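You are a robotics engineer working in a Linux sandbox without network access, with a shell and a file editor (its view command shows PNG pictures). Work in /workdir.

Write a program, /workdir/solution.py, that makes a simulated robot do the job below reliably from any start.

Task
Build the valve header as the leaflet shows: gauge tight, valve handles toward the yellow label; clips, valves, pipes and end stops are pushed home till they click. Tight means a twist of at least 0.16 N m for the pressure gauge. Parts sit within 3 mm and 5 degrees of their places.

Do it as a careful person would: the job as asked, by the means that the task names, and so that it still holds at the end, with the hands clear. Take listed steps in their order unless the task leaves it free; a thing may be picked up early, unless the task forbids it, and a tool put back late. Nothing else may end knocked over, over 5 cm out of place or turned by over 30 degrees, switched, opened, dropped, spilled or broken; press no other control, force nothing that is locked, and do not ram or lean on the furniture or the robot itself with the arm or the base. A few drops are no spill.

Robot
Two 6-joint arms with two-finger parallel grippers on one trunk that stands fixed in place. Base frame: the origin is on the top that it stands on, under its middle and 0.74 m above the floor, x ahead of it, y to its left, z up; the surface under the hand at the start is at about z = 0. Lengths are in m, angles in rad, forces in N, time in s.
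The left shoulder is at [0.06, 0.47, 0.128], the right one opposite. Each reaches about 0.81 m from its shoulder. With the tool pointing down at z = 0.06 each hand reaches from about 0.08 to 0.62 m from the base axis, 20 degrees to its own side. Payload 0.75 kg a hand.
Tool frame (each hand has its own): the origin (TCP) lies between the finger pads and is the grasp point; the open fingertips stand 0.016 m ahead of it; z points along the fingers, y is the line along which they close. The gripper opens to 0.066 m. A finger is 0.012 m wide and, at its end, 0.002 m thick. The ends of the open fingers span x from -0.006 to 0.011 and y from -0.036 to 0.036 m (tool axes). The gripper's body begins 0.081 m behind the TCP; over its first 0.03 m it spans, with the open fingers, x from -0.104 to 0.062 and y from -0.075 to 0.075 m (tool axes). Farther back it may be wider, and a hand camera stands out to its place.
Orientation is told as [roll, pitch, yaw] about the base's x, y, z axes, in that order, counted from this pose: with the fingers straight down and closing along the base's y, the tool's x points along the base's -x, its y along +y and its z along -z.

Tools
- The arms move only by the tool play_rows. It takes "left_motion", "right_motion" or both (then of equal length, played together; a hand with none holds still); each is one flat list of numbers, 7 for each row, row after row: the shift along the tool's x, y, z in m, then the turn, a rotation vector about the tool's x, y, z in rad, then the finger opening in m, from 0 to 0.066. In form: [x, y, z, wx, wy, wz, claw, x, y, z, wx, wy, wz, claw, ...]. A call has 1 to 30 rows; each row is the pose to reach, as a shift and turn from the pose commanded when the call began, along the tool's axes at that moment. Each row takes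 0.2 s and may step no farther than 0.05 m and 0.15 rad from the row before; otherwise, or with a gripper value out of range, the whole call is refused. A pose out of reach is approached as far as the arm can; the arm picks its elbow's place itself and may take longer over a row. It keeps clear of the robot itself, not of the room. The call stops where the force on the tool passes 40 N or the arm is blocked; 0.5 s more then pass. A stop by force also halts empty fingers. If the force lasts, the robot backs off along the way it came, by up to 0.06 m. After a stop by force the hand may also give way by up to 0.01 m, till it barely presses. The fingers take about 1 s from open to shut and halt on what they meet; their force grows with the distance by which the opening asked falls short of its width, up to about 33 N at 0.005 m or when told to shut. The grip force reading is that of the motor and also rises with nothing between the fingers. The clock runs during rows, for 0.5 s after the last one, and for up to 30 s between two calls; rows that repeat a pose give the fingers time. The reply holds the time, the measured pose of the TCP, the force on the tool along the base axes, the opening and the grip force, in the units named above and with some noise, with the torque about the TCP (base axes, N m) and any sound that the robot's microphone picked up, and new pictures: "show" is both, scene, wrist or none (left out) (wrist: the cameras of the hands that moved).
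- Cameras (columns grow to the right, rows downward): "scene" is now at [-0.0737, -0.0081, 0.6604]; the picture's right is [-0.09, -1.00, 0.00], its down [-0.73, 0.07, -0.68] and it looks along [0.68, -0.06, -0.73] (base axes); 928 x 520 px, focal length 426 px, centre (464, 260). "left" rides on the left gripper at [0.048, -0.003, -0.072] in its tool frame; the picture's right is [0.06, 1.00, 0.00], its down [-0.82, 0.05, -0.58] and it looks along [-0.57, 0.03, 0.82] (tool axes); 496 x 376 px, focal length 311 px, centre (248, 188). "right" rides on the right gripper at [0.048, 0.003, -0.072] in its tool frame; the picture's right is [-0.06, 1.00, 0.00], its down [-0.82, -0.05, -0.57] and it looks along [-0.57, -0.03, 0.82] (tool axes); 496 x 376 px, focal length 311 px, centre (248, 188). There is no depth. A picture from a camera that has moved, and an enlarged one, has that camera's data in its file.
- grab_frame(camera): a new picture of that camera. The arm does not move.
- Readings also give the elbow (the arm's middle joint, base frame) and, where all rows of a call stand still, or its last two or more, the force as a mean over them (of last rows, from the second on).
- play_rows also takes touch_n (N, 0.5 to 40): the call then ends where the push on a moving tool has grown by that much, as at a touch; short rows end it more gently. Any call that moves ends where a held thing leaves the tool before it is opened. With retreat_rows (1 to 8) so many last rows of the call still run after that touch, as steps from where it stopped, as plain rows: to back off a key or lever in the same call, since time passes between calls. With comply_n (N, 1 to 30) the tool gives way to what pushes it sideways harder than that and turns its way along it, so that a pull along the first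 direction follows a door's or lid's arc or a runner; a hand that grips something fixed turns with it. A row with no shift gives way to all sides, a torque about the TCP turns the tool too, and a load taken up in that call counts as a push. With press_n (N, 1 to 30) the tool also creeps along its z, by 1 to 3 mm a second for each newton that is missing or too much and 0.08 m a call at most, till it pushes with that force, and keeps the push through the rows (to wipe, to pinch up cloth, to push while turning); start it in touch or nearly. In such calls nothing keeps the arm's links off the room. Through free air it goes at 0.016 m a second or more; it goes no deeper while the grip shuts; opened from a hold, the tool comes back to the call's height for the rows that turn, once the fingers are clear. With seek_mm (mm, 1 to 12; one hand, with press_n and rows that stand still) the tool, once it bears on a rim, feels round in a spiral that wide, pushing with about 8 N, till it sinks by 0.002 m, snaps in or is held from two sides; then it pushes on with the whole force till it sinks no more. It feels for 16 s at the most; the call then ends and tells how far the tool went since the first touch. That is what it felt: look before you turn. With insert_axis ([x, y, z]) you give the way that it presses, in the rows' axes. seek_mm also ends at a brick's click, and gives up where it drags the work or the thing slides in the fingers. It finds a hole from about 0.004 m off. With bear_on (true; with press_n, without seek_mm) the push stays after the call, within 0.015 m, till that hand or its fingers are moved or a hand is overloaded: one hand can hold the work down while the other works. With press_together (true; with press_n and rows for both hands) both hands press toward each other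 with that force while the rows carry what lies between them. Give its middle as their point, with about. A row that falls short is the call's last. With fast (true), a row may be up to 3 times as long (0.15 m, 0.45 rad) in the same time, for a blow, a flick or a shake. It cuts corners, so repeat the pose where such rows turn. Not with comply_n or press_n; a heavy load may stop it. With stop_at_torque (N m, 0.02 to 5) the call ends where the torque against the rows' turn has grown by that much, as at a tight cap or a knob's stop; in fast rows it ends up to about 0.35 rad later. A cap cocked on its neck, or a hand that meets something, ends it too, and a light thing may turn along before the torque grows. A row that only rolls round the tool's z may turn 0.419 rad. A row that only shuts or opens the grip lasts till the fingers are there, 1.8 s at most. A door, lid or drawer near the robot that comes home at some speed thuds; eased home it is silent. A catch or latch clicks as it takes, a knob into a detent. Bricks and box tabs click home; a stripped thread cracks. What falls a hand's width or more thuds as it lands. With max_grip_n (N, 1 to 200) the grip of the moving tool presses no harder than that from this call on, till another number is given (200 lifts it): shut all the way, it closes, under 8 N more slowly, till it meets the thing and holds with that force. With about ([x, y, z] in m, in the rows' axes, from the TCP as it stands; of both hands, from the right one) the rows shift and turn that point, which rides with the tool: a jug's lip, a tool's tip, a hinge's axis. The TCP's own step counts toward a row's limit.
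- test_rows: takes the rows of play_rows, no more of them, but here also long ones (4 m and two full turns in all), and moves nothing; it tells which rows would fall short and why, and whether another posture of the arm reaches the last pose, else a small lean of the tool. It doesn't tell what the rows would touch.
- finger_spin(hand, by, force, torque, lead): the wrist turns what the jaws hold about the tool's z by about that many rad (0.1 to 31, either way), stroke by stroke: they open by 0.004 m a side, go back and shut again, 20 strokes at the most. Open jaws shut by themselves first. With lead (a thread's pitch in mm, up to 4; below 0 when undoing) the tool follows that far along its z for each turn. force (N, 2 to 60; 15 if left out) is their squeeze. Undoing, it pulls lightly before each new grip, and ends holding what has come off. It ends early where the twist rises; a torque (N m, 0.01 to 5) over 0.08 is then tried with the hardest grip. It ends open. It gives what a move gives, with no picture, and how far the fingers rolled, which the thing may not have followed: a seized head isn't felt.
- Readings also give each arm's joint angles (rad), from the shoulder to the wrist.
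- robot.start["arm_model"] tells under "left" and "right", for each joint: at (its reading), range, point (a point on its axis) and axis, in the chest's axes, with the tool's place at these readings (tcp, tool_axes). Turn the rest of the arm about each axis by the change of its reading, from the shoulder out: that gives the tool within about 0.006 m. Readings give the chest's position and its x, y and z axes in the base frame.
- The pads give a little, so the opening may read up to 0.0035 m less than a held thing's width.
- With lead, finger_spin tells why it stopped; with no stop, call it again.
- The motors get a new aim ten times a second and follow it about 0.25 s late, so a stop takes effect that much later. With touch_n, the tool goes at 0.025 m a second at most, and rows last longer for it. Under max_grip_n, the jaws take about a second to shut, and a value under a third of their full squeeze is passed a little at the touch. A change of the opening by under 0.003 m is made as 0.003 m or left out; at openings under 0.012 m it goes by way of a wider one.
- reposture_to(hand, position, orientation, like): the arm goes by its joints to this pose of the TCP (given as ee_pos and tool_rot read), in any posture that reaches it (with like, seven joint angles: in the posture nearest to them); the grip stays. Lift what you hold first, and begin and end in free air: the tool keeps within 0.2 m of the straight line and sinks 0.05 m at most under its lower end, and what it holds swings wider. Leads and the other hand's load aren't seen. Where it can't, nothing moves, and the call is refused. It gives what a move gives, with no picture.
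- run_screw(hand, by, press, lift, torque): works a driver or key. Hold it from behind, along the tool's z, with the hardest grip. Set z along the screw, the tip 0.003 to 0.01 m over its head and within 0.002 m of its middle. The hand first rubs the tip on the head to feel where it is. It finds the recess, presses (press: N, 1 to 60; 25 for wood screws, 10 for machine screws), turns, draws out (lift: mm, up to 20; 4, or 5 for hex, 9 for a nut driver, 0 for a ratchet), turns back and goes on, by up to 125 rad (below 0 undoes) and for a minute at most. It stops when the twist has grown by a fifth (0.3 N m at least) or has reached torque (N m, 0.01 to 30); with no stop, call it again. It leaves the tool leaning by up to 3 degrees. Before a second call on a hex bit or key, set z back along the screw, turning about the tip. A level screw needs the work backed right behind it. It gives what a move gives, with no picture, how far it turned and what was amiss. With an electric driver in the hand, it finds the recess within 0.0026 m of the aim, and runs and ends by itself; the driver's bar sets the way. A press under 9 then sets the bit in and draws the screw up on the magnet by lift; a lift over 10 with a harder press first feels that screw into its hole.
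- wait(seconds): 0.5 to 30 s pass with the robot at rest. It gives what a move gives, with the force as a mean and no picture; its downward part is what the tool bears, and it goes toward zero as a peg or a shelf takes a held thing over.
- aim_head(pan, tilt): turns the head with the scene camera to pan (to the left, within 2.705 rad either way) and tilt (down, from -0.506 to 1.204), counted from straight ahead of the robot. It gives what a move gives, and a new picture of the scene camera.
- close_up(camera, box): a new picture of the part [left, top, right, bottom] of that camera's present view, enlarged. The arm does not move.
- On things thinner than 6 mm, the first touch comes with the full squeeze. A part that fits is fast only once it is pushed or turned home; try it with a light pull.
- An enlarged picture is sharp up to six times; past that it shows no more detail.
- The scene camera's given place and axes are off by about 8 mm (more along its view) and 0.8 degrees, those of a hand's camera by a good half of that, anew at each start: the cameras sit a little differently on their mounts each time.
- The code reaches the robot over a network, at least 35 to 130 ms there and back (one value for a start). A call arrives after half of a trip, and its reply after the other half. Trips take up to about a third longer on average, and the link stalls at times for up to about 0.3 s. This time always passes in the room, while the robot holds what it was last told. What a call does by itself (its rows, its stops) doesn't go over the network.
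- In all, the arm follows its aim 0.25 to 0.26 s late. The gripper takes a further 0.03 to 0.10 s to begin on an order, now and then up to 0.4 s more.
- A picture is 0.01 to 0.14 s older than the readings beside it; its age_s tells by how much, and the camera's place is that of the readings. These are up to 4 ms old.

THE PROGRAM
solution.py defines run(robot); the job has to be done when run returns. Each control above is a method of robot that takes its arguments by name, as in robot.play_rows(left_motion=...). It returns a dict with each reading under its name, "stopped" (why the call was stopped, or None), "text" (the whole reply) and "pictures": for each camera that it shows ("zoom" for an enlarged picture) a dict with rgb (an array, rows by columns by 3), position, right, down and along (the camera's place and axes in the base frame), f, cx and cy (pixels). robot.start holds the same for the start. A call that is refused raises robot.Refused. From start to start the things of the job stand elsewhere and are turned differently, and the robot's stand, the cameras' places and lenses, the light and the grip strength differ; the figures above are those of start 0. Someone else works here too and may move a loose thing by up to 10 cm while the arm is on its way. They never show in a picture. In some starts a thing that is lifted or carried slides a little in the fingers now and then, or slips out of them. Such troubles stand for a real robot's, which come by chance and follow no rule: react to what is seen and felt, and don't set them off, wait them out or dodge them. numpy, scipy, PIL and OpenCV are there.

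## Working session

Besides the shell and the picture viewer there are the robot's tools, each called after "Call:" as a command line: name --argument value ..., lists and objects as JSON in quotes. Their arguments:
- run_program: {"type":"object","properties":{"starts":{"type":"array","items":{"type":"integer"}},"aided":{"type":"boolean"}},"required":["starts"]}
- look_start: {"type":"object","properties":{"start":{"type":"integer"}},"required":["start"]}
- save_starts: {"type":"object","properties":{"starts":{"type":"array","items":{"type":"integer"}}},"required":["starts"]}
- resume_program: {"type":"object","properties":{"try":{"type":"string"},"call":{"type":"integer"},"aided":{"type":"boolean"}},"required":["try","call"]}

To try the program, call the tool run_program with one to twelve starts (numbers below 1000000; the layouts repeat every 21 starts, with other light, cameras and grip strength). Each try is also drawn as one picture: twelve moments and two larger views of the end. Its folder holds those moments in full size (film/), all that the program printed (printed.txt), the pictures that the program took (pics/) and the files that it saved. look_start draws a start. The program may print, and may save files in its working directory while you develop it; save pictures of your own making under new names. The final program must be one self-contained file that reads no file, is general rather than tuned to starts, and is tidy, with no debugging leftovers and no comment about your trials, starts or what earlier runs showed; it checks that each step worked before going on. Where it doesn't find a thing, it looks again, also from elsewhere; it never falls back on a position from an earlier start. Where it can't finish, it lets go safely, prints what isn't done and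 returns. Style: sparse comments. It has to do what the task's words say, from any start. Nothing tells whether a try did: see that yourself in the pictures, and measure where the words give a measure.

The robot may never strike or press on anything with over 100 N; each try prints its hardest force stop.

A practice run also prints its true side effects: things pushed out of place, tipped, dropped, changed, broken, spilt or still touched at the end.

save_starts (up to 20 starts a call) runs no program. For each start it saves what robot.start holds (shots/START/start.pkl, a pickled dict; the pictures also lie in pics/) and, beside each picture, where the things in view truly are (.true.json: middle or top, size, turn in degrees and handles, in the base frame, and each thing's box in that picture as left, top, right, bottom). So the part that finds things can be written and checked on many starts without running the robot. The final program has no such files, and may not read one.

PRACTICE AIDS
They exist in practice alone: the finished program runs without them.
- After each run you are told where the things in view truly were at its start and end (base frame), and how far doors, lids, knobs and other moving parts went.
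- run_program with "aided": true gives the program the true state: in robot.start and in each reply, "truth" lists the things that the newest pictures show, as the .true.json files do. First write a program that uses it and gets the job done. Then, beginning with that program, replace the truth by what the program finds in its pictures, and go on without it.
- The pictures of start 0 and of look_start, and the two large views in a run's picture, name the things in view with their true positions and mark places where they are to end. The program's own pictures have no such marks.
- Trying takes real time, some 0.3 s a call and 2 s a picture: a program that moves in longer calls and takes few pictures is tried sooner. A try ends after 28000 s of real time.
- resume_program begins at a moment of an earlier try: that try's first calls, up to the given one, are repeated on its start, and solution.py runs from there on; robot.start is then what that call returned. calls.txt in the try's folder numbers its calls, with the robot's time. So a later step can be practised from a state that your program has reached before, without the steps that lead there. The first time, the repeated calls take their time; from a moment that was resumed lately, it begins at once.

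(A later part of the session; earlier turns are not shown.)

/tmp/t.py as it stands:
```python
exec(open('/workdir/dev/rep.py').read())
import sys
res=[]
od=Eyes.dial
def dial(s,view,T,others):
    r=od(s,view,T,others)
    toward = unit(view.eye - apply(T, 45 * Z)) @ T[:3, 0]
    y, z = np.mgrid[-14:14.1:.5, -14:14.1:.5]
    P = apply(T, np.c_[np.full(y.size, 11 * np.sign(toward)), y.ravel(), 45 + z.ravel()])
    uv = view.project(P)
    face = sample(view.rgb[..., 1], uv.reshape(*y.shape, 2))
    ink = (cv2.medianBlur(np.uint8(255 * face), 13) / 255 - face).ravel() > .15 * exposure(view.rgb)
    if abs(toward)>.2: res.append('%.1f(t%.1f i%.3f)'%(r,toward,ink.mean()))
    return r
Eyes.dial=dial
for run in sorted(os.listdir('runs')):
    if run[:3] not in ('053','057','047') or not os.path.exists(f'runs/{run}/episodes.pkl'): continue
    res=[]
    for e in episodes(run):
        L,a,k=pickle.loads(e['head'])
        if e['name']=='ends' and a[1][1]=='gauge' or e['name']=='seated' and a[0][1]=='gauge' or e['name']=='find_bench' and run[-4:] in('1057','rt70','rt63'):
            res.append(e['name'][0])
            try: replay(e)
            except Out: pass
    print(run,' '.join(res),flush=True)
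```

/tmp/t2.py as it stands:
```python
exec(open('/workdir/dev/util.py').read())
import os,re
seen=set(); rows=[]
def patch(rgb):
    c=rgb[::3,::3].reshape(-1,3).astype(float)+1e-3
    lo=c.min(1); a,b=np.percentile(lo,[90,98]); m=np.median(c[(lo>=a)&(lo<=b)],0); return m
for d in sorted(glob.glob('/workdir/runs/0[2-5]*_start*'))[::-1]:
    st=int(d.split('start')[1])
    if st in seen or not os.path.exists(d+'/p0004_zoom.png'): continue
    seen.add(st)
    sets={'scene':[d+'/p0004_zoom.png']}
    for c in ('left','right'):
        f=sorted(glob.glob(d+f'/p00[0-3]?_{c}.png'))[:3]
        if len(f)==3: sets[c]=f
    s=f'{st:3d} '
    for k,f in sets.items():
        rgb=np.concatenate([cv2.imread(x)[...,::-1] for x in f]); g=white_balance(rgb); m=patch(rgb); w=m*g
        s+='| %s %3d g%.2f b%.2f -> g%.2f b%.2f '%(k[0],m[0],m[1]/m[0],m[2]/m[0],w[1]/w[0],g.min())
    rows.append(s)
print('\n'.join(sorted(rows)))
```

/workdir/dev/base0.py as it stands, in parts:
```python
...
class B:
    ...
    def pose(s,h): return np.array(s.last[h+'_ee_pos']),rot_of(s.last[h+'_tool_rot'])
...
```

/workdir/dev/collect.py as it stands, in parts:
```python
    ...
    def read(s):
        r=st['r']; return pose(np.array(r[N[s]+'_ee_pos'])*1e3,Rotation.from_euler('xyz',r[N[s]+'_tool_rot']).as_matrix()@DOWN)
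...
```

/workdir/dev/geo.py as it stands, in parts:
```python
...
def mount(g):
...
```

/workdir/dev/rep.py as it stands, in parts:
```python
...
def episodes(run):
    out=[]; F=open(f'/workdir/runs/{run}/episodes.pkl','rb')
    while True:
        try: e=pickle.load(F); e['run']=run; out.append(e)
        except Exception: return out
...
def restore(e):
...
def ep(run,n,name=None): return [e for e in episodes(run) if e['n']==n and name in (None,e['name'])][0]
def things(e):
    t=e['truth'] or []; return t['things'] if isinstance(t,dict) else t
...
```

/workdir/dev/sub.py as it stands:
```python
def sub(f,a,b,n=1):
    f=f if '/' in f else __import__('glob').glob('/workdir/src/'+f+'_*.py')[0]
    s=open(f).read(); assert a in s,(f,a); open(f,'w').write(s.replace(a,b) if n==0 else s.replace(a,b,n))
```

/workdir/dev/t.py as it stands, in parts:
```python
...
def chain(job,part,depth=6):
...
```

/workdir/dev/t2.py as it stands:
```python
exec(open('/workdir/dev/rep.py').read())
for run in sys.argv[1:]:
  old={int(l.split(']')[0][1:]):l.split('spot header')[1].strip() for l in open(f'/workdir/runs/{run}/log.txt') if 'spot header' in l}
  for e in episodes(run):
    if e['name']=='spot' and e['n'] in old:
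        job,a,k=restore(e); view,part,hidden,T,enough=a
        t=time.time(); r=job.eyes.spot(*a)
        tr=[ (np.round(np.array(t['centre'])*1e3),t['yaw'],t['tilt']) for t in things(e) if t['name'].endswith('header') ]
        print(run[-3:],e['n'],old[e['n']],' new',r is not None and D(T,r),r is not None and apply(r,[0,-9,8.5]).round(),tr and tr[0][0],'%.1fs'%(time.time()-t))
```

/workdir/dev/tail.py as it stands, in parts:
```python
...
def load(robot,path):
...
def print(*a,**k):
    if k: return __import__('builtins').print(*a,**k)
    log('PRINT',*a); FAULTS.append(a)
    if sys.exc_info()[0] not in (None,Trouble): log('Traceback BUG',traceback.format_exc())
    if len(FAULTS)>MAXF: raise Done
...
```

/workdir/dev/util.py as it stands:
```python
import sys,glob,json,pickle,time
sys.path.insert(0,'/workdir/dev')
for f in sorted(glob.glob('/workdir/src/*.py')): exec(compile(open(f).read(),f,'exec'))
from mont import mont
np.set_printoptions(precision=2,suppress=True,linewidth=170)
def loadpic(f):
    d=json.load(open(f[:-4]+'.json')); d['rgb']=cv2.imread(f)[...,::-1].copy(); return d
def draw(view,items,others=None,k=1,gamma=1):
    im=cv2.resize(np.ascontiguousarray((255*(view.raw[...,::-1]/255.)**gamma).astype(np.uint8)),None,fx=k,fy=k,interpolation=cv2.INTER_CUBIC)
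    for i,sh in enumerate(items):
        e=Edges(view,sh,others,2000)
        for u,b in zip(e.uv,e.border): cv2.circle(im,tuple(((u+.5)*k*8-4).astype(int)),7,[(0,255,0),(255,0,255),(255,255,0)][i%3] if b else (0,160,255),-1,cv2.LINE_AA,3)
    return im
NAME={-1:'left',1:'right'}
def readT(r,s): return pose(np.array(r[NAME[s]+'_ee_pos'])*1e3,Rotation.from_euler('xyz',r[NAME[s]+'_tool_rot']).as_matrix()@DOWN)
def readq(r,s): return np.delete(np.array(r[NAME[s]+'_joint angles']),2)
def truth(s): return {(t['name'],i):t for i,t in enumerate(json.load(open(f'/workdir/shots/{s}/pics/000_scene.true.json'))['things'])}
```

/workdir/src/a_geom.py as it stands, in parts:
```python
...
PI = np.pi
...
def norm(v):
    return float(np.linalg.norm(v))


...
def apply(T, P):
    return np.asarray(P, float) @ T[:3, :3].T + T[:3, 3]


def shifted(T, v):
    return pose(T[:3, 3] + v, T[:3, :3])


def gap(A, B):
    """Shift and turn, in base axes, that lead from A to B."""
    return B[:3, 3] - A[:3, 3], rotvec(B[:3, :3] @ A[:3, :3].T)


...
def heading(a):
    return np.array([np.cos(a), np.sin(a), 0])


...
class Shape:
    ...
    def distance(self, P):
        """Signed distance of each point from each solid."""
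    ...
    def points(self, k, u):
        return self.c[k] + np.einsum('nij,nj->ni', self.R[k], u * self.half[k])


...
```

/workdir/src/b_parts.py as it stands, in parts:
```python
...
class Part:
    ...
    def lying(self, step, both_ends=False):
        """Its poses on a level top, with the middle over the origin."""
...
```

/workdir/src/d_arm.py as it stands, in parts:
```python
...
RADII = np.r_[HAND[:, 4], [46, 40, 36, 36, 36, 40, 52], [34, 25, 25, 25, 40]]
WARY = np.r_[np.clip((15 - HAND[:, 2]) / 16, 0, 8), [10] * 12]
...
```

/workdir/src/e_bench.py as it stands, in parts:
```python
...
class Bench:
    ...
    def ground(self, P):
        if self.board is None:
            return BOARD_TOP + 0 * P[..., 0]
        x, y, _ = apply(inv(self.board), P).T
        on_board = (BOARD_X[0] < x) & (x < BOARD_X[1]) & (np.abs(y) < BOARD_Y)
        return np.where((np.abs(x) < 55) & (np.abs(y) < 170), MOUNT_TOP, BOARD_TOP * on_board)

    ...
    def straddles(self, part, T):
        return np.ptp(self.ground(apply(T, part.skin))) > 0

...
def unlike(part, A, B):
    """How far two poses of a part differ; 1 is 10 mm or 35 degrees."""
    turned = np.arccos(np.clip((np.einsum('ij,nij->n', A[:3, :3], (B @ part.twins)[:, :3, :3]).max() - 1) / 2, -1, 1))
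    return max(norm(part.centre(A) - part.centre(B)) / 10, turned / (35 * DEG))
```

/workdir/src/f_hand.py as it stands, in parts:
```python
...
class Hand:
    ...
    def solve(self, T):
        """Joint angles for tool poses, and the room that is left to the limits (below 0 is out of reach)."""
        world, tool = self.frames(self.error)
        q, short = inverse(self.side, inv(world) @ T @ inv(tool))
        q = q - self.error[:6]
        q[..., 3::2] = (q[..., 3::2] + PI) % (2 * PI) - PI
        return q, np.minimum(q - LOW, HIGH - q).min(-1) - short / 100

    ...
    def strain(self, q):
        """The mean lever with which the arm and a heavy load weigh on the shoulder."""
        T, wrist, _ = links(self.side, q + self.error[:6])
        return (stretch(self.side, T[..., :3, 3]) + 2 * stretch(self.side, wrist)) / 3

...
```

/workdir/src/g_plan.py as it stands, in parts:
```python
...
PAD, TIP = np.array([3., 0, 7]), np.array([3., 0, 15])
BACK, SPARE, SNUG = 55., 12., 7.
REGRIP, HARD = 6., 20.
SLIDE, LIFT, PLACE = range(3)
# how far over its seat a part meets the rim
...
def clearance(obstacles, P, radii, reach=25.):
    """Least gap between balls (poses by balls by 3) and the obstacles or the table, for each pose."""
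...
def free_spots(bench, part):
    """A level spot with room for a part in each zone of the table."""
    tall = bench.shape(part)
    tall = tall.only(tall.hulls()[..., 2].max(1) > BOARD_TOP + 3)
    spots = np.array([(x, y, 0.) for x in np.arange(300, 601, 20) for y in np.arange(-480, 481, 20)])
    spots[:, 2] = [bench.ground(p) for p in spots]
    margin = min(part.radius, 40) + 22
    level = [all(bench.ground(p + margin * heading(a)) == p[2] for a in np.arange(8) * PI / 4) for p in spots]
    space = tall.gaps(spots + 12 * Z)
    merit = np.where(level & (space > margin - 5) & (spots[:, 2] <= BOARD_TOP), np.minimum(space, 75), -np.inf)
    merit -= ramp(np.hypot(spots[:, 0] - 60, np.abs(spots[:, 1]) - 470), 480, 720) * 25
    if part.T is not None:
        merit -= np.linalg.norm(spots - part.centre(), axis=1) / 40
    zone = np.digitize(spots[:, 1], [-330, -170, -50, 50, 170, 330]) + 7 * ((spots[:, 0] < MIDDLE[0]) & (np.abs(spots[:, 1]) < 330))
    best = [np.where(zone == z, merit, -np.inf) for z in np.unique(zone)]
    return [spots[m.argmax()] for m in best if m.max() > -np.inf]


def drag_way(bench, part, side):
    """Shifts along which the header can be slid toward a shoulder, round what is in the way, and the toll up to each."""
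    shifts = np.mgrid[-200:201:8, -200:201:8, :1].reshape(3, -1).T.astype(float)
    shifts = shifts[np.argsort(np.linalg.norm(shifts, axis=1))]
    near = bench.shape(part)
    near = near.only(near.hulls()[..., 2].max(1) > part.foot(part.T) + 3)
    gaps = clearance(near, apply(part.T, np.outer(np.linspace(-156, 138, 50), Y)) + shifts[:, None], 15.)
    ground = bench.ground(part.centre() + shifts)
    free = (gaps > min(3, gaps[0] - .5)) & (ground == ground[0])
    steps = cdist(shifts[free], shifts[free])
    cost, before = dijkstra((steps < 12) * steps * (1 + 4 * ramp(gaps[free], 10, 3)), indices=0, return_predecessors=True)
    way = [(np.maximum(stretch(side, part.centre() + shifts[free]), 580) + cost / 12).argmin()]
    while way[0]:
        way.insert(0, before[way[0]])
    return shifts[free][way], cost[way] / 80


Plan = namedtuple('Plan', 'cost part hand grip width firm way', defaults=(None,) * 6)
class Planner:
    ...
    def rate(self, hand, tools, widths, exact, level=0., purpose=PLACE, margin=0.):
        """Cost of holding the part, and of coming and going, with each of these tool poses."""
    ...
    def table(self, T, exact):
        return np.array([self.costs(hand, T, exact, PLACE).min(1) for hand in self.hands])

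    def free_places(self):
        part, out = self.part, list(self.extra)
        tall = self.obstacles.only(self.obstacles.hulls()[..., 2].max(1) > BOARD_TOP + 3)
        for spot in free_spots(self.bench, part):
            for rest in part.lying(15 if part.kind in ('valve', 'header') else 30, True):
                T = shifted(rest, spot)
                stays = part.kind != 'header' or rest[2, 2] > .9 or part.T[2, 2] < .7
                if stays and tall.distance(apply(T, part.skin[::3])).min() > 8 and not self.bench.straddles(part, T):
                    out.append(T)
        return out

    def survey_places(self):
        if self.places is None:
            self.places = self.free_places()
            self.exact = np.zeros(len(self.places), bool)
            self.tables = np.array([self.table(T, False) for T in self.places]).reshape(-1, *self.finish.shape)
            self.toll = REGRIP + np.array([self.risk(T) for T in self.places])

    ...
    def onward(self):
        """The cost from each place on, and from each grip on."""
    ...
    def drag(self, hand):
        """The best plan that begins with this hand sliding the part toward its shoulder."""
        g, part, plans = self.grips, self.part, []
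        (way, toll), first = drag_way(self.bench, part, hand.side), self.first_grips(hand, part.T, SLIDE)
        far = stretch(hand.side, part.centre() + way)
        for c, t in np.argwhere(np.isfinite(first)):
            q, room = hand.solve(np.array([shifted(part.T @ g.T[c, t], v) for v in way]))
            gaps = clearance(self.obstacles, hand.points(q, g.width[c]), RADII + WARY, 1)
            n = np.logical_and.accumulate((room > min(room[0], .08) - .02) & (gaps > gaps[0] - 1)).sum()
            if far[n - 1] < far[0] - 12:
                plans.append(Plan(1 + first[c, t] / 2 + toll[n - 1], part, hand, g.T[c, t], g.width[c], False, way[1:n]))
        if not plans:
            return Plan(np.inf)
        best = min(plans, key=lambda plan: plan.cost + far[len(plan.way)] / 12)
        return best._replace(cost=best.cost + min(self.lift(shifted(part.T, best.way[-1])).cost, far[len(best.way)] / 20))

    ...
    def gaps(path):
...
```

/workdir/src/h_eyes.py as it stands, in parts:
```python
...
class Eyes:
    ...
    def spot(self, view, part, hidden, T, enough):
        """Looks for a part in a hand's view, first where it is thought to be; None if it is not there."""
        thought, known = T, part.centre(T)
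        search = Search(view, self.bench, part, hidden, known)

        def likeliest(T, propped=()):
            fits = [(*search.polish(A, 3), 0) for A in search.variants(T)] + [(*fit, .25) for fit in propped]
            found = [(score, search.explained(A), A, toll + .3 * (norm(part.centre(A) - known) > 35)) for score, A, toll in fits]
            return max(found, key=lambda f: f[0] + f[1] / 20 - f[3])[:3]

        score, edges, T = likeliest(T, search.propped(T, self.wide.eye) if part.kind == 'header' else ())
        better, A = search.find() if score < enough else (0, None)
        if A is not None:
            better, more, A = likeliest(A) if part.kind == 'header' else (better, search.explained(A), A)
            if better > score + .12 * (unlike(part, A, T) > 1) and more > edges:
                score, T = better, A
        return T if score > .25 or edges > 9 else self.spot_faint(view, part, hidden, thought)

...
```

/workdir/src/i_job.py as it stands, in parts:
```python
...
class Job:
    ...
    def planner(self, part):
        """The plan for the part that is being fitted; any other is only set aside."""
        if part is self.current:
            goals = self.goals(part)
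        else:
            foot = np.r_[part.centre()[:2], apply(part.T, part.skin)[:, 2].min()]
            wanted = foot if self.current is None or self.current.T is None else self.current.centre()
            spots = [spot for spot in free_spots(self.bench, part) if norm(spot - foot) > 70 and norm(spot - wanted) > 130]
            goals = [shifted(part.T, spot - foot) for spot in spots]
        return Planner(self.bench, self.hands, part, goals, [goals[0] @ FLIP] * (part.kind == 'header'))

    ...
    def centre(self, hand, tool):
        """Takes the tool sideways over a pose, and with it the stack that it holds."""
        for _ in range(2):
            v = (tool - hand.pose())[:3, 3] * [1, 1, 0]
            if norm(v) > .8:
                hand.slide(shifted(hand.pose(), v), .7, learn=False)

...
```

```bash
cd /workdir; cat > /tmp/e.py <<'E'
exec(open('dev/sub.py').read())
sub('h',"""            if better > score + .12 * (unlike(part, A, T) > 1) and more > edges:""","""            turned = part.kind == 'header' and norm(gap(A, T)[1]) > 1
            if better > score + .12 * (unlike(part, A, T) > 1) + .13 * turned and more > edges:""")
E
python3 /tmp/e.py
cat > dev/t3.py <<'E'
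exec(open('/workdir/dev/rep.py').read())
e=ep('071_start320',213,'locate'); job,a,k=restore(e); p=job.bench['header']; job.current=p
print(p.T, [ (np.round(np.array(t['centre'])*1e3),t['yaw'],t['tilt']) for t in things(e) if t['name'].endswith('header') ], job.bench.mount[:3,3])
P=job.planner(p); g=P.grips; h=job.hands[0]
print({w:int((g.width==w).sum()) for w in set(g.width)})
for c in np.flatnonzero((g.width>25)&~g.firm):
    T=p.T@g.T[c,0]
    if T[2,2]<-.6:
        q,room=h.solve(np.array([T,T@pose(-BACK*Z),shifted(T,38*Z)]))
        pts=h.points(q,g.width[c]+SNUG)
        d=P.obstacles.gaps(pts)-RADII-WARY
        print(g.width[c],apply(g.T[c,0],PAD).round(),T[:3,2].round(2),T[:3,0].round(1),room.round(2),q[:,2].round(2),h.strain(q).round(),d.min(1).round(1),d.argmin(1),[P.rate(h,T[None],g.width[c:c+1],True,0,u)[0].round(1) for u in (SLIDE,LIFT)])
E
python3 dev/t3.py;  python3 dev/t2.py 071_start314 | tail -10
```

```text
[[ -0.24   0.07   0.97 507.97]
 [  0.01   1.    -0.07  88.36]
 [ -0.97  -0.01  -0.24  34.59]
 [  0.     0.     0.     1.  ]] [(array([520.,  74.,  31.]), 86.0, 105)] [424.36  54.13  14.  ]
{np.float64(25.4): 65, np.float64(15.8): 209, np.float64(31.0): 38}
25.4 [0. 0. 0.] [-0.24 -0.55 -0.8 ] [-0.1  0.8 -0.5] [0.29 0.33 0.32] [0.88 0.82 0.81] [574. 570. 574.] [ 7.2 46.2 37.9] [32 92 92] [np.float64(2.8), np.float64(inf)]
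25.4 [0. 0. 0.] [-0.25 -0.38 -0.89] [-0.   0.9 -0.4] [0.18 0.06 0.17] [0.6  0.32 0.46] [588. 588. 588.] [ 7.2 27.  23.1] [32 92 92] [np.float64(5.0), np.float64(inf)]
25.4 [0. 0. 0.] [-0.25 -0.38 -0.89] [ 0.  -0.9  0.4] [0.2  0.17 0.2 ] [0.65 0.43 0.53] [584. 585. 584.] [ 6.9 30.5 25.8] [ 0 92 92] [np.float64(2.1), np.float64(inf)]
25.4 [0. 0. 0.] [-0.25 -0.19 -0.95] [ 0.   1.  -0.2] [-0.17 -0.33 -0.25] [0.2 0.2 0.2] [592. 581. 584.] [ 0.6 14.3  9.4] [ 1 92 92] [np.float64(inf), np.float64(inf)]
25.4 [0. 0. 0.] [-0.25 -0.19 -0.95] [-0.  -1.   0.2] [-0.14 -0.3  -0.21] [0.2 0.2 0.2] [591. 581. 584.] [ 3.3 15.4 10.5] [31 92 92] [np.float64(inf), np.float64(inf)]
25.4 [0. 0. 0.] [-0.24  0.01 -0.97] [ 0.1  1.  -0. ] [-0.4  -0.61 -0.47] [0.2 0.2 0.2] [584. 575. 578.] [-5.   4.3  1.7] [ 2 92 92] [np.float64(inf), np.float64(inf)]
25.4 [0. 0. 0.] [-0.24  0.01 -0.97] [-0.1 -1.   0. ] [-0.37 -0.58 -0.44] [0.2 0.2 0.2] [584. 574. 577.] [-4.6  5.3  2.7] [30 92 92] [np.float64(inf), np.float64(inf)]
25.4 [0. 0. 0.] [-0.23  0.2  -0.95] [0.1 1.  0.2] [-0.61 -0.87 -0.68] [0.2 0.2 0.2] [578. 570. 572.] [-8.7 -5.  -5.7] [ 0 92 92] [np.float64(inf), np.float64(inf)]
25.4 [0. 0. 0.] [-0.23  0.2  -0.95] [-0.1 -1.  -0.2] [-0.58 -0.85 -0.65] [0.2 0.2 0.2] [578. 570. 572.] [-8.3 -4.  -4.7] [32 92 92] [np.float64(inf), np.float64(inf)]
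25.4 [0. 4. 0.] [-0.24 -0.55 -0.8 ] [-0.1  0.8 -0.5] [0.3  0.34 0.33] [0.89 0.83 0.83] [572. 568. 572.] [ 7.2 47.4 38.9] [32 92  2] [np.float64(2.8), np.float64(inf)]
25.4 [0. 4. 0.] [-0.25 -0.38 -0.89] [-0.   0.9 -0.4] [0.19 0.13 0.19] [0.63 0.39 0.5 ] [586. 586. 586.] [ 7.2 29.4 25.1] [32 92 92] [np.float64(3.8), np.float64(inf)]
25.4 [0. 4. 0.] [-0.25 -0.38 -0.89] [ 0.  -0.9  0.4] [0.21 0.19 0.22] [0.67 0.47 0.56] [582. 583. 582.] [ 6.9 31.1 27.5] [ 0 79 92] [np.float64(1.7), np.float64(inf)]
25.4 [0. 4. 0.] [-0.25 -0.19 -0.95] [ 0.   1.  -0.2] [-0.15 -0.32 -0.23] [0.2 0.2 0.2] [591. 581. 584.] [ 2.5 15.2 10.3] [ 1 92 92] [np.float64(inf), np.float64(inf)]
25.4 [0. 4. 0.] [-0.25 -0.19 -0.95] [-0.  -1.   0.2] [-0.12 -0.29 -0.19] [0.2 0.2 0.2] [591. 581. 584.] [ 5.3 16.3 11.4] [31 92 92] [np.float64(inf), np.float64(inf)]
25.4 [0. 4. 0.] [-0.24  0.01 -0.97] [ 0.1  1.  -0. ] [-0.37 -0.59 -0.45] [0.2 0.2 0.2] [584. 575. 577.] [-4.7  5.   2.4] [ 2 92 92] [np.float64(inf), np.float64(inf)]
25.4 [0. 4. 0.] [-0.24  0.01 -0.97] [-0.1 -1.   0. ] [-0.34 -0.56 -0.42] [0.2 0.2 0.2] [584. 574. 577.] [-4.3  6.1  3.5] [30 92 92] [np.float64(inf), np.float64(inf)]
25.4 [0. 4. 0.] [-0.23  0.2  -0.95] [0.1 1.  0.2] [-0.59 -0.85 -0.66] [0.2 0.2 0.2] [578. 570. 572.] [-8.4 -4.4 -5. ] [ 0 92 92] [np.float64(inf), np.float64(inf)]
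25.4 [0. 4. 0.] [-0.23  0.2  -0.95] [-0.1 -1.  -0.2] [-0.56 -0.82 -0.63] [0.2 0.2 0.2] [578. 569. 572.] [-8.  -3.4 -4. ] [32 92 92] [np.float64(inf), np.float64(inf)]
25.4 [0. 4. 0.] [-0.2   0.39 -0.9 ] [0.2 0.9 0.4] [-0.78 -1.1  -0.85] [0.2 0.2 0.2] [573. 567. 568.] [-13.2 -12.3 -11.6] [92 92 92] [np.float64(inf), np.float64(inf)]
25.4 [0. 4. 0.] [-0.2   0.39 -0.9 ] [-0.2 -0.9 -0.4] [-0.76 -1.08 -0.83] [0.2 0.2 0.2] [573. 566. 567.] [-12.6 -11.6 -10.8] [92 92 92] [np.float64(inf), np.float64(inf)]
25.4 [0. 4. 0.] [-0.17  0.56 -0.81] [-0.2 -0.8 -0.5] [-0.97 -1.38 -1.07] [0.2 0.2 0.2] [569. 564. 564.] [-17.9 -17.2 -15.2] [93 93 92] [np.float64(inf), np.float64(inf)]
31.0 [0. 4. 0.] [-0.04 -0.56 -0.83] [ 0.1  0.8 -0.6] [0.46 0.56 0.51] [1.19 1.22 1.14] [546. 532. 546.] [ 4.5 42.1 34.3] [ 8 23  2] [np.float64(2.5), np.float64(4.5)]
31.0 [0. 4. 0.] [-0.03 -0.39 -0.92] [ 0.1  0.9 -0.4] [0.42 0.51 0.45] [1.04 1.03 0.98] [558. 547. 558.] [ 5.  42.8 34.4] [ 8 92  2] [np.float64(1.0), np.float64(5.0)]
31.0 [0. 4. 0.] [-0.03 -0.39 -0.92] [-0.1 -0.9  0.4] [0.43 0.52 0.46] [1.07 1.05 1.  ] [555. 544. 555.] [ 4.9 27.1 32.6] [36 79 79] [np.float64(0.1), np.float64(3.5)]
31.0 [0. 4. 0.] [-0.01 -0.2  -0.98] [ 0.1  1.  -0.2] [0.33 0.39 0.35] [0.84 0.77 0.75] [572. 565. 572.] [ 5.5 26.3 21.8] [ 0 92 92] [np.float64(0.1), np.float64(inf)]
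31.0 [0. 4. 0.] [-0.01 -0.2  -0.98] [-0.1 -1.   0.2] [0.35 0.41 0.37] [0.88 0.8  0.79] [568. 562. 568.] [ 5.6 28.4 23.9] [36 93 92] [np.float64(0.1), np.float64(inf)]
31.0 [0. 4. 0.] [-0.   -0.01 -1.  ] [ 0.1  1.  -0. ] [ 0.18 -0.11 -0.06] [0.53 0.2  0.2 ] [587. 583. 587.] [ 3.3 -0.9 -2.4] [92 92 92] [np.float64(inf), np.float64(inf)]
31.0 [0. 4. 0.] [-0.   -0.01 -1.  ] [-0.1 -1.   0. ] [ 0.21 -0.08  0.14] [0.59 0.2  0.4 ] [584. 582. 584.] [5.7 0.1 4.1] [32 92 92] [np.float64(inf), np.float64(inf)]
31.0 [0. 4. 0.] [ 0.01  0.18 -0.98] [0.1 1.  0.2] [-0.22 -0.4  -0.29] [0.2 0.2 0.2] [589. 578. 581.] [-12.   -9.8  -9.5] [92 92 92] [np.float64(inf), np.float64(inf)]
31.0 [0. 4. 0.] [ 0.01  0.18 -0.98] [-0.1 -1.  -0.2] [-0.18 -0.37 -0.26] [0.2 0.2 0.2] [588. 577. 581.] [-11.2  -8.9  -8.6] [92 92 92] [np.float64(inf), np.float64(inf)]
31.0 [0. 4. 0.] [ 0.02  0.37 -0.93] [0.1 0.9 0.4] [-0.45 -0.68 -0.51] [0.2 0.2 0.2] [583. 574. 577.] [-16.2 -15.4 -14.6] [93 92 92] [np.float64(inf), np.float64(inf)]
31.0 [0. 4. 0.] [ 0.02  0.37 -0.93] [-0.1 -0.9 -0.4] [-0.41 -0.65 -0.49] [0.2 0.2 0.2] [583. 574. 576.] [-15.4 -15.  -14.1] [92 92 92] [np.float64(inf), np.float64(inf)]
31.0 [0. 4. 0.] [ 0.04  0.55 -0.84] [-0.1 -0.8 -0.5] [-0.63 -0.91 -0.69] [0.2 0.2 0.2] [578. 571. 573.] [-22.7 -23.2 -19.3] [93 93 93] [np.float64(inf), np.float64(inf)]
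31.0 [0. 4. 0.] [-0.46 -0.36 -0.81] [-0.1  0.9 -0.3] [-0.29 -0.49 -0.35] [0.2 0.2 0.2] [590. 582. 585.] [-0.  29.1 21.4] [32 92 92] [np.float64(inf), np.float64(inf)]
31.0 [0. 4. 0.] [-0.47 -0.17 -0.86] [-0.   1.  -0.2] [-0.52 -0.77 -0.58] [0.2 0.2 0.2] [582. 574. 576.] [-3.1 19.4 13.9] [32 92 92] [np.float64(inf), np.float64(inf)]
31.0 [0. 4. 0.] [-0.47 -0.17 -0.86] [ 0.  -1.   0.2] [-0.49 -0.74 -0.55] [0.2 0.2 0.2] [582. 574. 576.] [-2.8 20.4 15. ] [ 0 92 92] [np.float64(inf), np.float64(inf)]
31.0 [0. 4. 0.] [-0.47  0.02 -0.88] [ 0.1  1.  -0. ] [-0.74 -1.04 -0.8 ] [0.2 0.2 0.2] [575. 568. 570.] [-6.   9.4  6.1] [39 92 92] [np.float64(inf), np.float64(inf)]
31.0 [0. 4. 0.] [-0.47  0.02 -0.88] [-0.1 -1.   0. ] [-0.71 -1.01 -0.77] [0.2 0.2 0.2] [575. 568. 569.] [-6.  10.5  7.2] [ 8 92 92] [np.float64(inf), np.float64(inf)]
31.0 [0. 4. 0.] [-0.45  0.22 -0.87] [0.2 1.  0.2] [-0.96 -1.36 -1.07] [0.2 0.2 0.2] [569. 563. 564.] [-13.7  -0.2  -1.5] [42 92 92] [np.float64(inf), np.float64(inf)]
31.0 [0. 4. 0.] [-0.45  0.22 -0.87] [-0.2 -1.  -0.2] [-0.94 -1.34 -1.05] [0.2 0.2 0.2] [569. 563. 564.] [-13.2   0.8  -0.5] [14 92 92] [np.float64(inf), np.float64(inf)]
314 96 [ 6.3  9.7 -4. ][ 121.5 -128.6    4.3]  new [-10.   -6.1  10.8][0.6 1.2 1.5] [509. 283.  45.] [529. 274.  45.] 1.5s
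314 109 False  new False False [529. 274.  45.] 0.4s
314 123 [-43.3  49.7  -1.6][ -0.3   3.5 178.6]  new [-11.1  -6.3  11.6][0.5 1.2 1.3] [509. 283.  45.] [529. 274.  45.] 1.8s
314 137 [-11.9  23.2   0.6][ 111.3 -118.7    2.9]  new [-10.8  -5.6  11.4][0.8 1.2 1.7] [509. 284.  45.] [529. 274.  45.] 1.8s
314 151 [-0.9 32.  -5.6][  -3.1   -4.3 -176.5]  new [ 0.4 32.9 -6.2][  -1.8   -2.5 -176.1] [518. 347.  27.] [529. 274.  45.] 1.6s
314 183 [ 8.5 -1.4  0.5][ -18.8  -20.4 -173.4]  new [ 7.2 -0.3  0.5][ -18.9  -20.4 -173.3] [525. 314.  31.] [529. 274.  45.] 1.6s
314 197 [-41.6  50.6  -3.8][  -0.2   -2.3 -178.9]  new [-11.3  -5.5  12. ][1.1 0.5 1.5] [509. 284.  45.] [529. 274.  45.] 1.8s
314 211 [-79.6 140.  -17.2][ -1.3   2.5 179.1]  new [-11.5  -5.4  12. ][1.  0.6 1.5] [508. 284.  45.] [529. 274.  45.] 1.7s
314 226 [ 8.7 -0.1 -0.8][ -18.   -20.2 -173. ]  new [12.7 -3.4 -0.9][ -18.   -20.2 -173. ] [529. 310.  31.] [529. 274.  45.] 1.5s
314 240 [14.5 -6.5 -0.1][ -19.2  -20.9 -173.3]  new [13.4 -5.6 -0.1][ -19.1  -20.9 -173.3] [531. 308.  31.] [529. 274.  45.] 1.4s
```

```bash
cd /workdir; cat > dev/t3.py <<'E'
exec(open('/workdir/dev/rep.py').read())
for run,n in (('071_start320',213),('071_start317',99)):
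    e=ep(run,n,'locate'); job,a,k=restore(e); p=job.bench['header']; job.current=p
    P=job.planner(p); g=P.grips; h=job.hands[0]
    print(free_spots(job.bench,p)); P.survey_places(); lying,held=P.onward()
    for T,l,t in zip(P.places,lying,P.tables):
        if T[1,3]>0: print(T[:3,3].round(),T[:3,2].round(2),'%.1f'%l,[ (w,t[0][(g.width==w)&(g.firm==f)].min().round(1)) for w,f in((31,False),(25.4,False),(15.8,True))])
E
python3 dev/t3.py | sed 's/np.float64//g' | cut -c1-400
```

```text
[array([ 500., -360.,    0.]), array([580.,  40.,  14.]), array([580.,  60.,  14.]), array([540., 220.,  14.]), array([500., 480.,   0.])]
[424.  54.  57.] [0. 0. 1.] 49.4 [(31, (inf)), (25.4, (inf)), (15.8, (0.2))]
[579.  43.  30.] [0. 0. 1.] inf [(31, (inf)), (25.4, (inf)), (15.8, (inf))]
[581.  37.  30.] [0. 0. 1.] 76.5 [(31, (inf)), (25.4, (inf)), (15.8, (3.3))]
[581.  37.  30.] [0.97 0.26 0.  ] inf [(31, (inf)), (25.4, (inf)), (15.8, (inf))]
[579.  43.  30.] [-0.97 -0.26  0.  ] inf [(31, (inf)), (25.4, (inf)), (15.8, (inf))]
[579.  43.  30.] [0.97 0.26 0.  ] inf [(31, (inf)), (25.4, (inf)), (15.8, (inf))]
[581.  37.  30.] [-0.97 -0.26  0.  ] inf [(31, (inf)), (25.4, (inf)), (15.8, (8.8))]
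[579.  63.  30.] [0. 0. 1.] inf [(31, (inf)), (25.4, (inf)), (15.8, (inf))]
[581.  57.  30.] [0. 0. 1.] 77.8 [(31, (inf)), (25.4, (inf)), (15.8, (4.6))]
[581.  57.  30.] [0.97 0.26 0.  ] inf [(31, (inf)), (25.4, (inf)), (15.8, (inf))]
[579.  63.  30.] [-0.97 -0.26  0.  ] inf [(31, (inf)), (25.4, (inf)), (15.8, (inf))]
[579.  63.  30.] [0.97 0.26 0.  ] inf [(31, (inf)), (25.4, (inf)), (15.8, (inf))]
[581.  57.  30.] [-0.97 -0.26  0.  ] inf [(31, (inf)), (25.4, (inf)), (15.8, (3.7))]
[array([ 520., -380.,    0.]), array([ 560., -100.,   14.]), array([560., -40.,  14.]), array([560., 160.,  14.]), array([560., 200.,  14.]), array([540., 480.,   0.])]
[419.  51.  57.] [0. 0. 1.] 26.6 [(31, (inf)), (25.4, (inf)), (15.8, (0.2))]
[560. 163.  30.] [0. 0. 1.] 12.0 [(31, (inf)), (25.4, (inf)), (15.8, (0.6))]
[560. 157.  30.] [0. 0. 1.] 22.9 [(31, (inf)), (25.4, (inf)), (15.8, (0.5))]
[560. 157.  30.] [1. 0. 0.] 38.7 [(31, (2.2)), (25.4, (inf)), (15.8, (inf))]
[560. 163.  30.] [-1.  0.  0.] 21.6 [(31, (2.2)), (25.4, (inf)), (15.8, (0.3))]
[560. 163.  30.] [1. 0. 0.] 27.3 [(31, (1.7)), (25.4, (inf)), (15.8, (inf))]
[560. 157.  30.] [-1.  0.  0.] 11.3 [(31, (12.5)), (25.4, (inf)), (15.8, (0.3))]
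[560. 203.  30.] [0. 0. 1.] 12.3 [(31, (inf)), (25.4, (inf)), (15.8, (0.5))]
[560. 197.  30.] [0. 0. 1.] 22.8 [(31, (inf)), (25.4, (inf)), (15.8, (0.4))]
[560. 197.  30.] [1. 0. 0.] 36.8 [(31, (1.3)), (25.4, (8.9)), (15.8, (inf))]
[560. 203.  30.] [1. 0. 0.] 26.5 [(31, (1.2)), (25.4, (5.9)), (15.8, (inf))]
[537. 481.  16.] [0. 0. 1.] 10.7 [(31, (inf)), (25.4, (inf)), (15.8, (0.0))]
[537. 481.  16.] [0. 0. 1.] 11.4 [(31, (inf)), (25.4, (inf)), (15.8, (0.0))]
[537. 480.  16.] [0. 0. 1.] 11.4 [(31, (inf)), (25.4, (inf)), (15.8, (0.0))]
[537. 479.  16.] [0. 0. 1.] 12.2 [(31, (inf)), (25.4, (inf)), (15.8, (0.0))]
[543. 479.  16.] [0. 0. 1.] 19.1 [(31, (inf)), (25.4, (inf)), (15.8, (0.0))]
[543. 479.  16.] [0. 0. 1.] 17.7 [(31, (inf)), (25.4, (inf)), (15.8, (0.0))]
[543. 480.  16.] [0. 0. 1.] 11.8 [(31, (inf)), (25.4, (inf)), (15.8, (0.0))]
[543. 481.  16.] [0. 0. 1.] 11.4 [(31, (inf)), (25.4, (inf)), (15.8, (0.0))]
[543. 479.  16.] [0.5  0.87 0.  ] 22.3 [(31, (0.1)), (25.4, (0.0)), (15.8, (0.0))]
[543. 479.  16.] [0.26 0.97 0.  ] 21.8 [(31, (0.2)), (25.4, (0.0)), (15.8, (0.0))]
[543. 480.  16.] [0. 1. 0.] 21.4 [(31, (0.5)), (25.4, (0.0)), (15.8, (0.0))]
[543. 481.  16.] [-0.26  0.97  0.  ] 21.4 [(31, (0.2)), (25.4, (0.0)), (15.8, (0.0))]
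[537. 481.  16.] [-0.5  -0.87  0.  ] 21.4 [(31, (0.1)), (25.4, (0.0)), (15.8, (0.0))]
[537. 481.  16.] [-0.26 -0.97  0.  ] 21.4 [(31, (0.1)), (25.4, (0.0)), (15.8, (0.0))]
[537. 480.  16.] [-0. -1.  0.] 21.5 [(31, (0.2)), (25.4, (0.0)), (15.8, (0.0))]
[537. 481.  16.] [0.5  0.87 0.  ] 19.3 [(31, (0.1)), (25.4, (0.0)), (15.8, (0.0))]
[537. 481.  16.] [0.26 0.97 0.  ] 12.8 [(31, (0.1)), (25.4, (0.0)), (15.8, (0.0))]
[537. 480.  16.] [0. 1. 0.] 11.2 [(31, (0.2)), (25.4, (0.0)), (15.8, (0.0))]
[537. 479.  16.] [-0.26  0.97  0.  ] 11.2 [(31, (0.1)), (25.4, (0.0)), (15.8, (0.0))]
[543. 479.  16.] [-0.5  -0.87  0.  ] 11.2 [(31, (0.1)), (25.4, (0.0)), (15.8, (0.0))]
[543. 479.  16.] [-0.26 -0.97  0.  ] 11.3 [(31, (0.2)), (25.4, (0.0)), (15.8, (0.0))]
[543. 480.  16.] [-0. -1.  0.] 13.6 [(31, (0.5)), (25.4, (0.0)), (15.8, (0.0))]
```

```bash
cd /workdir; cat > /tmp/e.py <<'E'
exec(open('dev/sub.py').read())
sub('g','''    """A level spot with room for a part in each zone of the table."""''','''    """For each zone of the table, its level spots with room round a part's middle, the best first."""''')
sub('g',"""    spots[:, 2] = [bench.ground(p) for p in spots]
    margin = min(part.radius, 40) + 22
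    level = [all(bench.ground(p + margin * heading(a)) == p[2] for a in np.arange(8) * PI / 4) for p in spots]
""","""    spots[:, 2] = bench.ground(spots)
    margin = min(part.radius, 40) + 22
    level = np.all([bench.ground(spots + margin * heading(a)) == spots[:, 2] for a in np.arange(8) * PI / 4], 0)
""")
sub('g',"""    best = [np.where(zone == z, merit, -np.inf) for z in np.unique(zone)]
    return [spots[m.argmax()] for m in best if m.max() > -np.inf]
""","""    order = np.argsort(-merit, kind='stable')[:np.isfinite(merit).sum()]
    return [spots[order[zone[order] == z]] for z in np.unique(zone[order])]
""")
sub('g',"""        for spot in free_spots(self.bench, part):
            for rest in part.lying(15 if part.kind in ('valve', 'header') else 30, True):
                T = shifted(rest, spot)
                stays = part.kind != 'header' or rest[2, 2] > .9 or part.T[2, 2] < .7
                if stays and tall.distance(apply(T, part.skin[::3])).min() > 8 and not self.bench.straddles(part, T):
                    out.append(T)
        return out
""","""        rests = part.lying(15 if part.kind in ('valve', 'header') else 30, True)
        if part.kind == 'header' and part.T[2, 2] > .7:
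            rests = [rest for rest in rests if rest[2, 2] > .9]
        for spots, rest in itertools.product(free_spots(self.bench, part), rests):
            if part.kind == 'header':
                spots = spots[clearance(tall, spots[:, None] + apply(rest, SPINE), 15., 8) > .5]
            for T in (shifted(rest, spot) for spot in spots):
                if not self.bench.straddles(part, T) and tall.distance(apply(T, part.skin[::3])).min() > 8:
                    out.append(T)
                    break
        return out
""")
sub('g',"apply(part.T, np.outer(np.linspace(-156, 138, 50), Y))","apply(part.T, SPINE)")
sub('g',"BACK, SPARE, SNUG = 55., 12., 7.\n","BACK, SPARE, SNUG = 55., 12., 7.\nSPINE = np.outer(np.linspace(-156, 138, 50), Y)\n")
sub('i',"spots = [spot for spot in free_spots(self.bench, part) if","spots = [spot for spot, *_ in free_spots(self.bench, part) if")
E
python3 /tmp/e.py; (python3 dev/t.py 071_start315 071_start317 > /tmp/o.txt & python3 dev/t.py 071_start320; wait; cat /tmp/o.txt); cat dev/chain.py | head -40; ls runs | awk -F_ '{print $1}' | uniq -c | tail -20
```

```text
071_start320 213 [507.77  85.37  34.62] [ 0.97 -0.07 -0.24] [ 0.07  1.   -0.01] [558.0, 558.0]
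  plan header left w 31.0 firm False cost 35.7 pad [0. 4. 0.] z [-0.04 -0.56 -0.83] y [ 1.   -0.07 -0.  ] False 15s
   put False [517. 479.  16.] spigots [-0.26  0.97  0.  ] long [-0.97 -0.26  0.  ] z [ 0.48  0.34 -0.81] 1s
  plan header left w 15.8 firm True cost 14.3 pad [  0.  -23.   27.5] z [ 0.14 -0.54 -0.83] y [-0.97 -0.26 -0.  ] False 2s
   put False [598. 482.  16.] spigots [0. 0. 1.] long [-0.71  0.71  0.  ] z [ 0.59  0.59 -0.56] 1s
  plan header left w 25.4 firm True cost 2.8 pad [ 0. -5.  1.] z [ 0.27 -0.27 -0.92] y [-0.71 -0.71  0.  ] False 1s
   put True [424.  54.  57.] spigots [0. 0. 1.] long [-0.01  1.    0.  ] z [ 0.   -0.38 -0.92] 0s
071_start315 70 [559.49 154.1   31.45] [1.   0.02 0.  ] [-0.02  1.   -0.01] [558.0, 558.0]
  plan header left w 31.0 firm False cost 17.5 pad [0. 4. 0.] z [ 0.24 -0.   -0.97] y [0.97 0.02 0.24] [ 0. 24.  0.] 3s
  plan header left w 25.4 firm False cost 16.2 pad [0. 0. 0.] z [ 0.01 -0.39 -0.92] y [-1.   -0.02 -0.  ] False 2s
   put False [537. 459.  16.] spigots [-0.26  0.97  0.  ] long [-0.97 -0.26  0.  ] z [ 0.37  0.1  -0.92] 1s
  plan header left w 15.8 firm True cost 3.9 pad [  0.  -23.   27.5] z [ 0.14 -0.54 -0.83] y [-0.97 -0.26 -0.  ] False 1s
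   put True [423.  41.  57.] spigots [0. 0. 1.] long [-0.  1.  0.] z [ 0.83  0.   -0.56] 0s
071_start317 99 [525.08 100.24  31.4 ] [ 1.   -0.02  0.  ] [ 0.02  1.   -0.01] [558.0, 558.0]
  plan header left w 31.0 firm False cost 21.3 pad [0. 4. 0.] z [ 0.23 -0.21 -0.95] y [-0.97  0.02 -0.24] [-16.   8.   0.] 23s
  plan header left w 31.0 firm False cost 19.8 pad [0. 4. 0.] z [ 0.23 -0.21 -0.95] y [ 0.97 -0.02  0.24] False 2s
   put False [537. 480.  16.] spigots [0. 1. 0.] long [-1.  0.  0.] z [ 0.2   0.24 -0.95] 2s
  plan header left w 15.8 firm True cost 5.2 pad [  0.  -23.   27.5] z [ 0.22 -0.56 -0.8 ] y [-0.97  0.   -0.26] False 1s
   put True [419.  51.  57.] spigots [0. 0. 1.] long [0. 1. 0.] z [ 0.8  -0.22 -0.56] 0s
exec(open('/workdir/dev/hp.py').read().split("if __name__")[0])
def chain(runs,kinds,verbose):
    rows=[]
    for run in runs:
        known={}; grip=None; cnt=0; tot={}
        for e in episodes(run):
            for t in things(e):
                if 'clip' not in t['name']: known[t['name']]=t
            if e['name'] in('spot','survey'): grip=None; cnt=0
            if e['name'] not in('held_pose','check_grip'): continue
            L=pickle.loads(e['head'])[0]; held=[h['held'] for h in L['hands'] if h['held']][0]
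            if held.split()[-1] not in kinds: continue
            cnt+=1
            if cnt==1: tot[held]=tot.get(held,0)+1
            if cnt>7 or tot[held]>3: continue
            job,a,k=restore(e); hand=a[0]; part=hand.held
            if grip is not None:
                tw=[turn(x*DEG*Z)@A for x in range(0,360,3) for A in [np.eye(4)]+[UPEND['pipe']]*(part.kind=='pipe')] if part.round else part.twins
                hand.grip=max((A@grip for A in tw),key=lambda G:np.trace(G[:3,:3].T@hand.grip[:3,:3]))
            if hasattr(job.eyes,'sway'): pass
            try: r=getattr(job.eyes,e['name'])(*a,**k)
            except Out: continue
            grip=hand.grip
            T=r[0] if e['name']=='held_pose' else hand.pose()@inv(hand.grip)
            try: x=err(e,known,job,part,T,a[1] if len(a)>1 else T[:3,3])
            except Exception: x=None
            if x is None or norm(x[0])>40: continue
            dt=x[1]-min(x[2],180-x[2])
            rows.append((e['name']=='held_pose',*x[0],dt))
            if verbose>1 or verbose and (abs(dt)>3.5 or e['name']=='held_pose' and norm(x[0][:2])>2): print(run[2:],e['n'],held,cnt,e['name'][:4],x[0].round(1),'tilt %.1f true %d'%x[1:],'sc %.2f'%(r[1] if e['name']=='held_pose' else r),flush=True)
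    R=np.array(rows); H=R[R[:,0]>0]
    print(kinds,len(R),'tilt err rms %.1f med %.1f >3.5: %d'%(np.sqrt((R[:,4]**2).mean()),np.median(abs(R[:,4])),(abs(R[:,4])>3.5).sum()),'| held',len(H),'xy med %.2f >2: %d'%(np.median(np.linalg.norm(H[:,1:3],axis=1)),(np.linalg.norm(H[:,1:3],axis=1)>2).sum()),'mean',np.median(H[:,1:4],0))
if __name__=='__main__':
    runs=sorted(os.path.basename(d) for p in sys.argv[2:] for d in glob.glob('/workdir/runs/'+p+'*') if 'start52' not in d)
    for k in sys.argv[1].split(','): chain(runs,[k],int(os.environ.get('V',0)))
      8 046
      8 047
      4 052
      8 053
      1 054
      1 055
      1 056
     12 057
      1 059
      1 060
      1 061
      1 062
      1 063
      1 064
      8 065
      8 066
      8 067
      8 068
      1 070
      8 071
```

```bash
cd /workdir; cat > /tmp/e.py <<'E'
exec(open('dev/sub.py').read())
sub('g',"""                plans.append(Plan(1 + first[c, t] / 2 + toll[n - 1], part""","""                cost = 1 + (first[c, t] + g.cost[c] * (not g.firm[c])) / 2 + toll[n - 1]
                plans.append(Plan(cost, part""")
E
python3 /tmp/e.py
cat > dev/t3.py <<'E'
src=open('/workdir/dev/t.py').read().split("if __name__")[0]
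import sys
if sys.argv[1]=='old':
    src=src.replace("exec(open('/workdir/dev/rep.py').read())","exec(open('/workdir/dev/rep.py').read().replace(\"exec(open('/workdir/dev/util.py').read())\",\"exec(open('/workdir/dev/util.py').read().replace('/workdir/src','/workdir/dev/bak/src_0955'))\"))")
exec(src)
seen={}
for d in sorted(glob.glob('/workdir/runs/0[4-7]*'),reverse=True):
    run=os.path.basename(d); st=int(run.split('start')[1])
    if st%21 in seen or not os.path.exists(d+'/episodes.pkl') or not os.path.exists(d+'/state31.pkl'): continue
    seen[st%21]=run
for k in sorted(seen):
    run=seen[k]; E=[]; F=open(f'/workdir/runs/{run}/episodes.pkl','rb')
    while True:
        e=pickle.load(F); e['run']=run
        if e['name']=='locate' and e['n']>31: break
    try: job,a,kw=restore(e)
    except Exception as x: print(k,run,x); continue
    p=job.bench['header']; print(k,run,p.centre().round(),p.T[:3,1])
    for q in job.bench.parts: q.failed=[]; q.used=[]
    for h in job.hands: h.strength=558.
    chain(job,p)
E
(python3 dev/t3.py old > /tmp/old.txt 2>&1 & python3 dev/t3.py new > /tmp/new.txt 2>&1; wait); grep -c . /tmp/old.txt /tmp/new.txt; diff <(sed 's/ [0-9]*s$//' /tmp/old.txt) <(sed 's/ [0-9]*s$//' /tmp/new.txt) -U2 | cut -c1-150; grep -c start /tmp/new.txt; awk '{print $NF}' /tmp/new.txt | grep 's$' | sort -n | tail -3
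```

```text
/tmp/old.txt:32
/tmp/new.txt:32
--- /dev/fd/63	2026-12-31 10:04:45.641085837 +0000
+++ /dev/fd/62	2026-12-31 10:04:45.641085837 +0000
@@ -20,13 +20,13 @@
    put True [445.  65.  57.] spigots [0. 0. 1.] long [-0.  1.  0.] z [ 0.68 -0.18 -0.71]
 12 047_start96 [610. -20.  31.] [-0.15 -0.99  0.  ]
-  plan header right w 15.8 firm False cost 22.8 pad [  0.  -23.   27.5] z [ 0.85  0.33 -0.4 ] y [-0.36  0.93  0.  ] [ -24. -176.    0.]
-  plan header right w 15.8 firm True cost 15.5 pad [  0.  -23.   27.5] z [ 0.43  0.55 -0.72] y [ 0.78 -0.63 -0.01] False
-   put False [ 537. -479.   16.] spigots [0. 0. 1.] long [-0.97  0.26  0.  ] z [ 0.5  -0.5  -0.71]
-  plan header right w 15.8 firm True cost 3.4 pad [  0.  -23.   27.5] z [-0.    0.38 -0.92] y [ 1. -0.  0.] False
-   put True [423. -59.  57.] spigots [0. 0. 1.] long [0.02 1.   0.  ] z [ 0.37  0.09 -0.92]
+  plan header right w 15.8 firm False cost 19.5 pad [  0.  -23.   27.5] z [ 0.85  0.33 -0.4 ] y [-0.36  0.93  0.  ] [ -24. -176.    0.]
+  plan header right w 15.8 firm True cost 12.3 pad [  0.  -23.   27.5] z [ 0.43  0.55 -0.72] y [ 0.78 -0.63 -0.01] False
+   put False [ 301. -463.   16.] spigots [0. 0. 1.] long [ 0.26 -0.97  0.  ] z [ 0.18  0.68 -0.71]
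+  plan header right w 25.4 firm True cost 0.7 pad [ 0. -5.  1.] z [ 0.1  -0.37 -0.92] y [-0.97 -0.26  0.  ] False
+   put True [423. -59.  57.] spigots [0. 0. 1.] long [0.02 1.   0.  ] z [ 0.01  0.38 -0.92]
 20 043_start62 [562.  83.  31.] [ 0.08 -1.    0.  ]
-  plan header left w 15.8 firm False cost 17.0 pad [  0.  -23.   27.5] z [ 0.37 -0.07 -0.93] y [-0.18 -0.98  0.01] [-56.  16.   0.]
-  plan header left w 15.8 firm True cost 15.1 pad [  0.  -23.   27.5] z [ 0.37  0.03 -0.93] y [ 0.08 -1.    0.  ] False
-   put False [517. 461.  16.] spigots [0. 0. 1.] long [-0.97  0.26  0.  ] z [-0.1  -0.37 -0.92]
-  plan header left w 25.4 firm True cost 1.3 pad [ 0. -5.  1.] z [ 0.37 -0.1  -0.92] y [-0.26 -0.97  0.  ] False
+  plan header left w 15.8 firm False cost 15.1 pad [  0.  -23.   27.5] z [ 0.37 -0.07 -0.93] y [-0.18 -0.98  0.01] [-56.  16.   0.]
+  plan header left w 15.8 firm True cost 12.8 pad [  0.  -23.   27.5] z [ 0.66  0.23 -0.71] y [ 0.34 -0.94  0.  ] False
+   put False [597. 459.  16.] spigots [0. 0. 1.] long [-0.97 -0.26  0.  ] z [ 0.35 -0.61 -0.71]
+  plan header left w 25.4 firm True cost 1.4 pad [ 0. -5.  1.] z [ 0.37  0.1  -0.92] y [ 0.26 -0.97  0.  ] False
    put True [423.  45.  57.] spigots [0. 0. 1.] long [0. 1. 0.] z [-0.   -0.38 -0.92]
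7
2s
2s
3s
```

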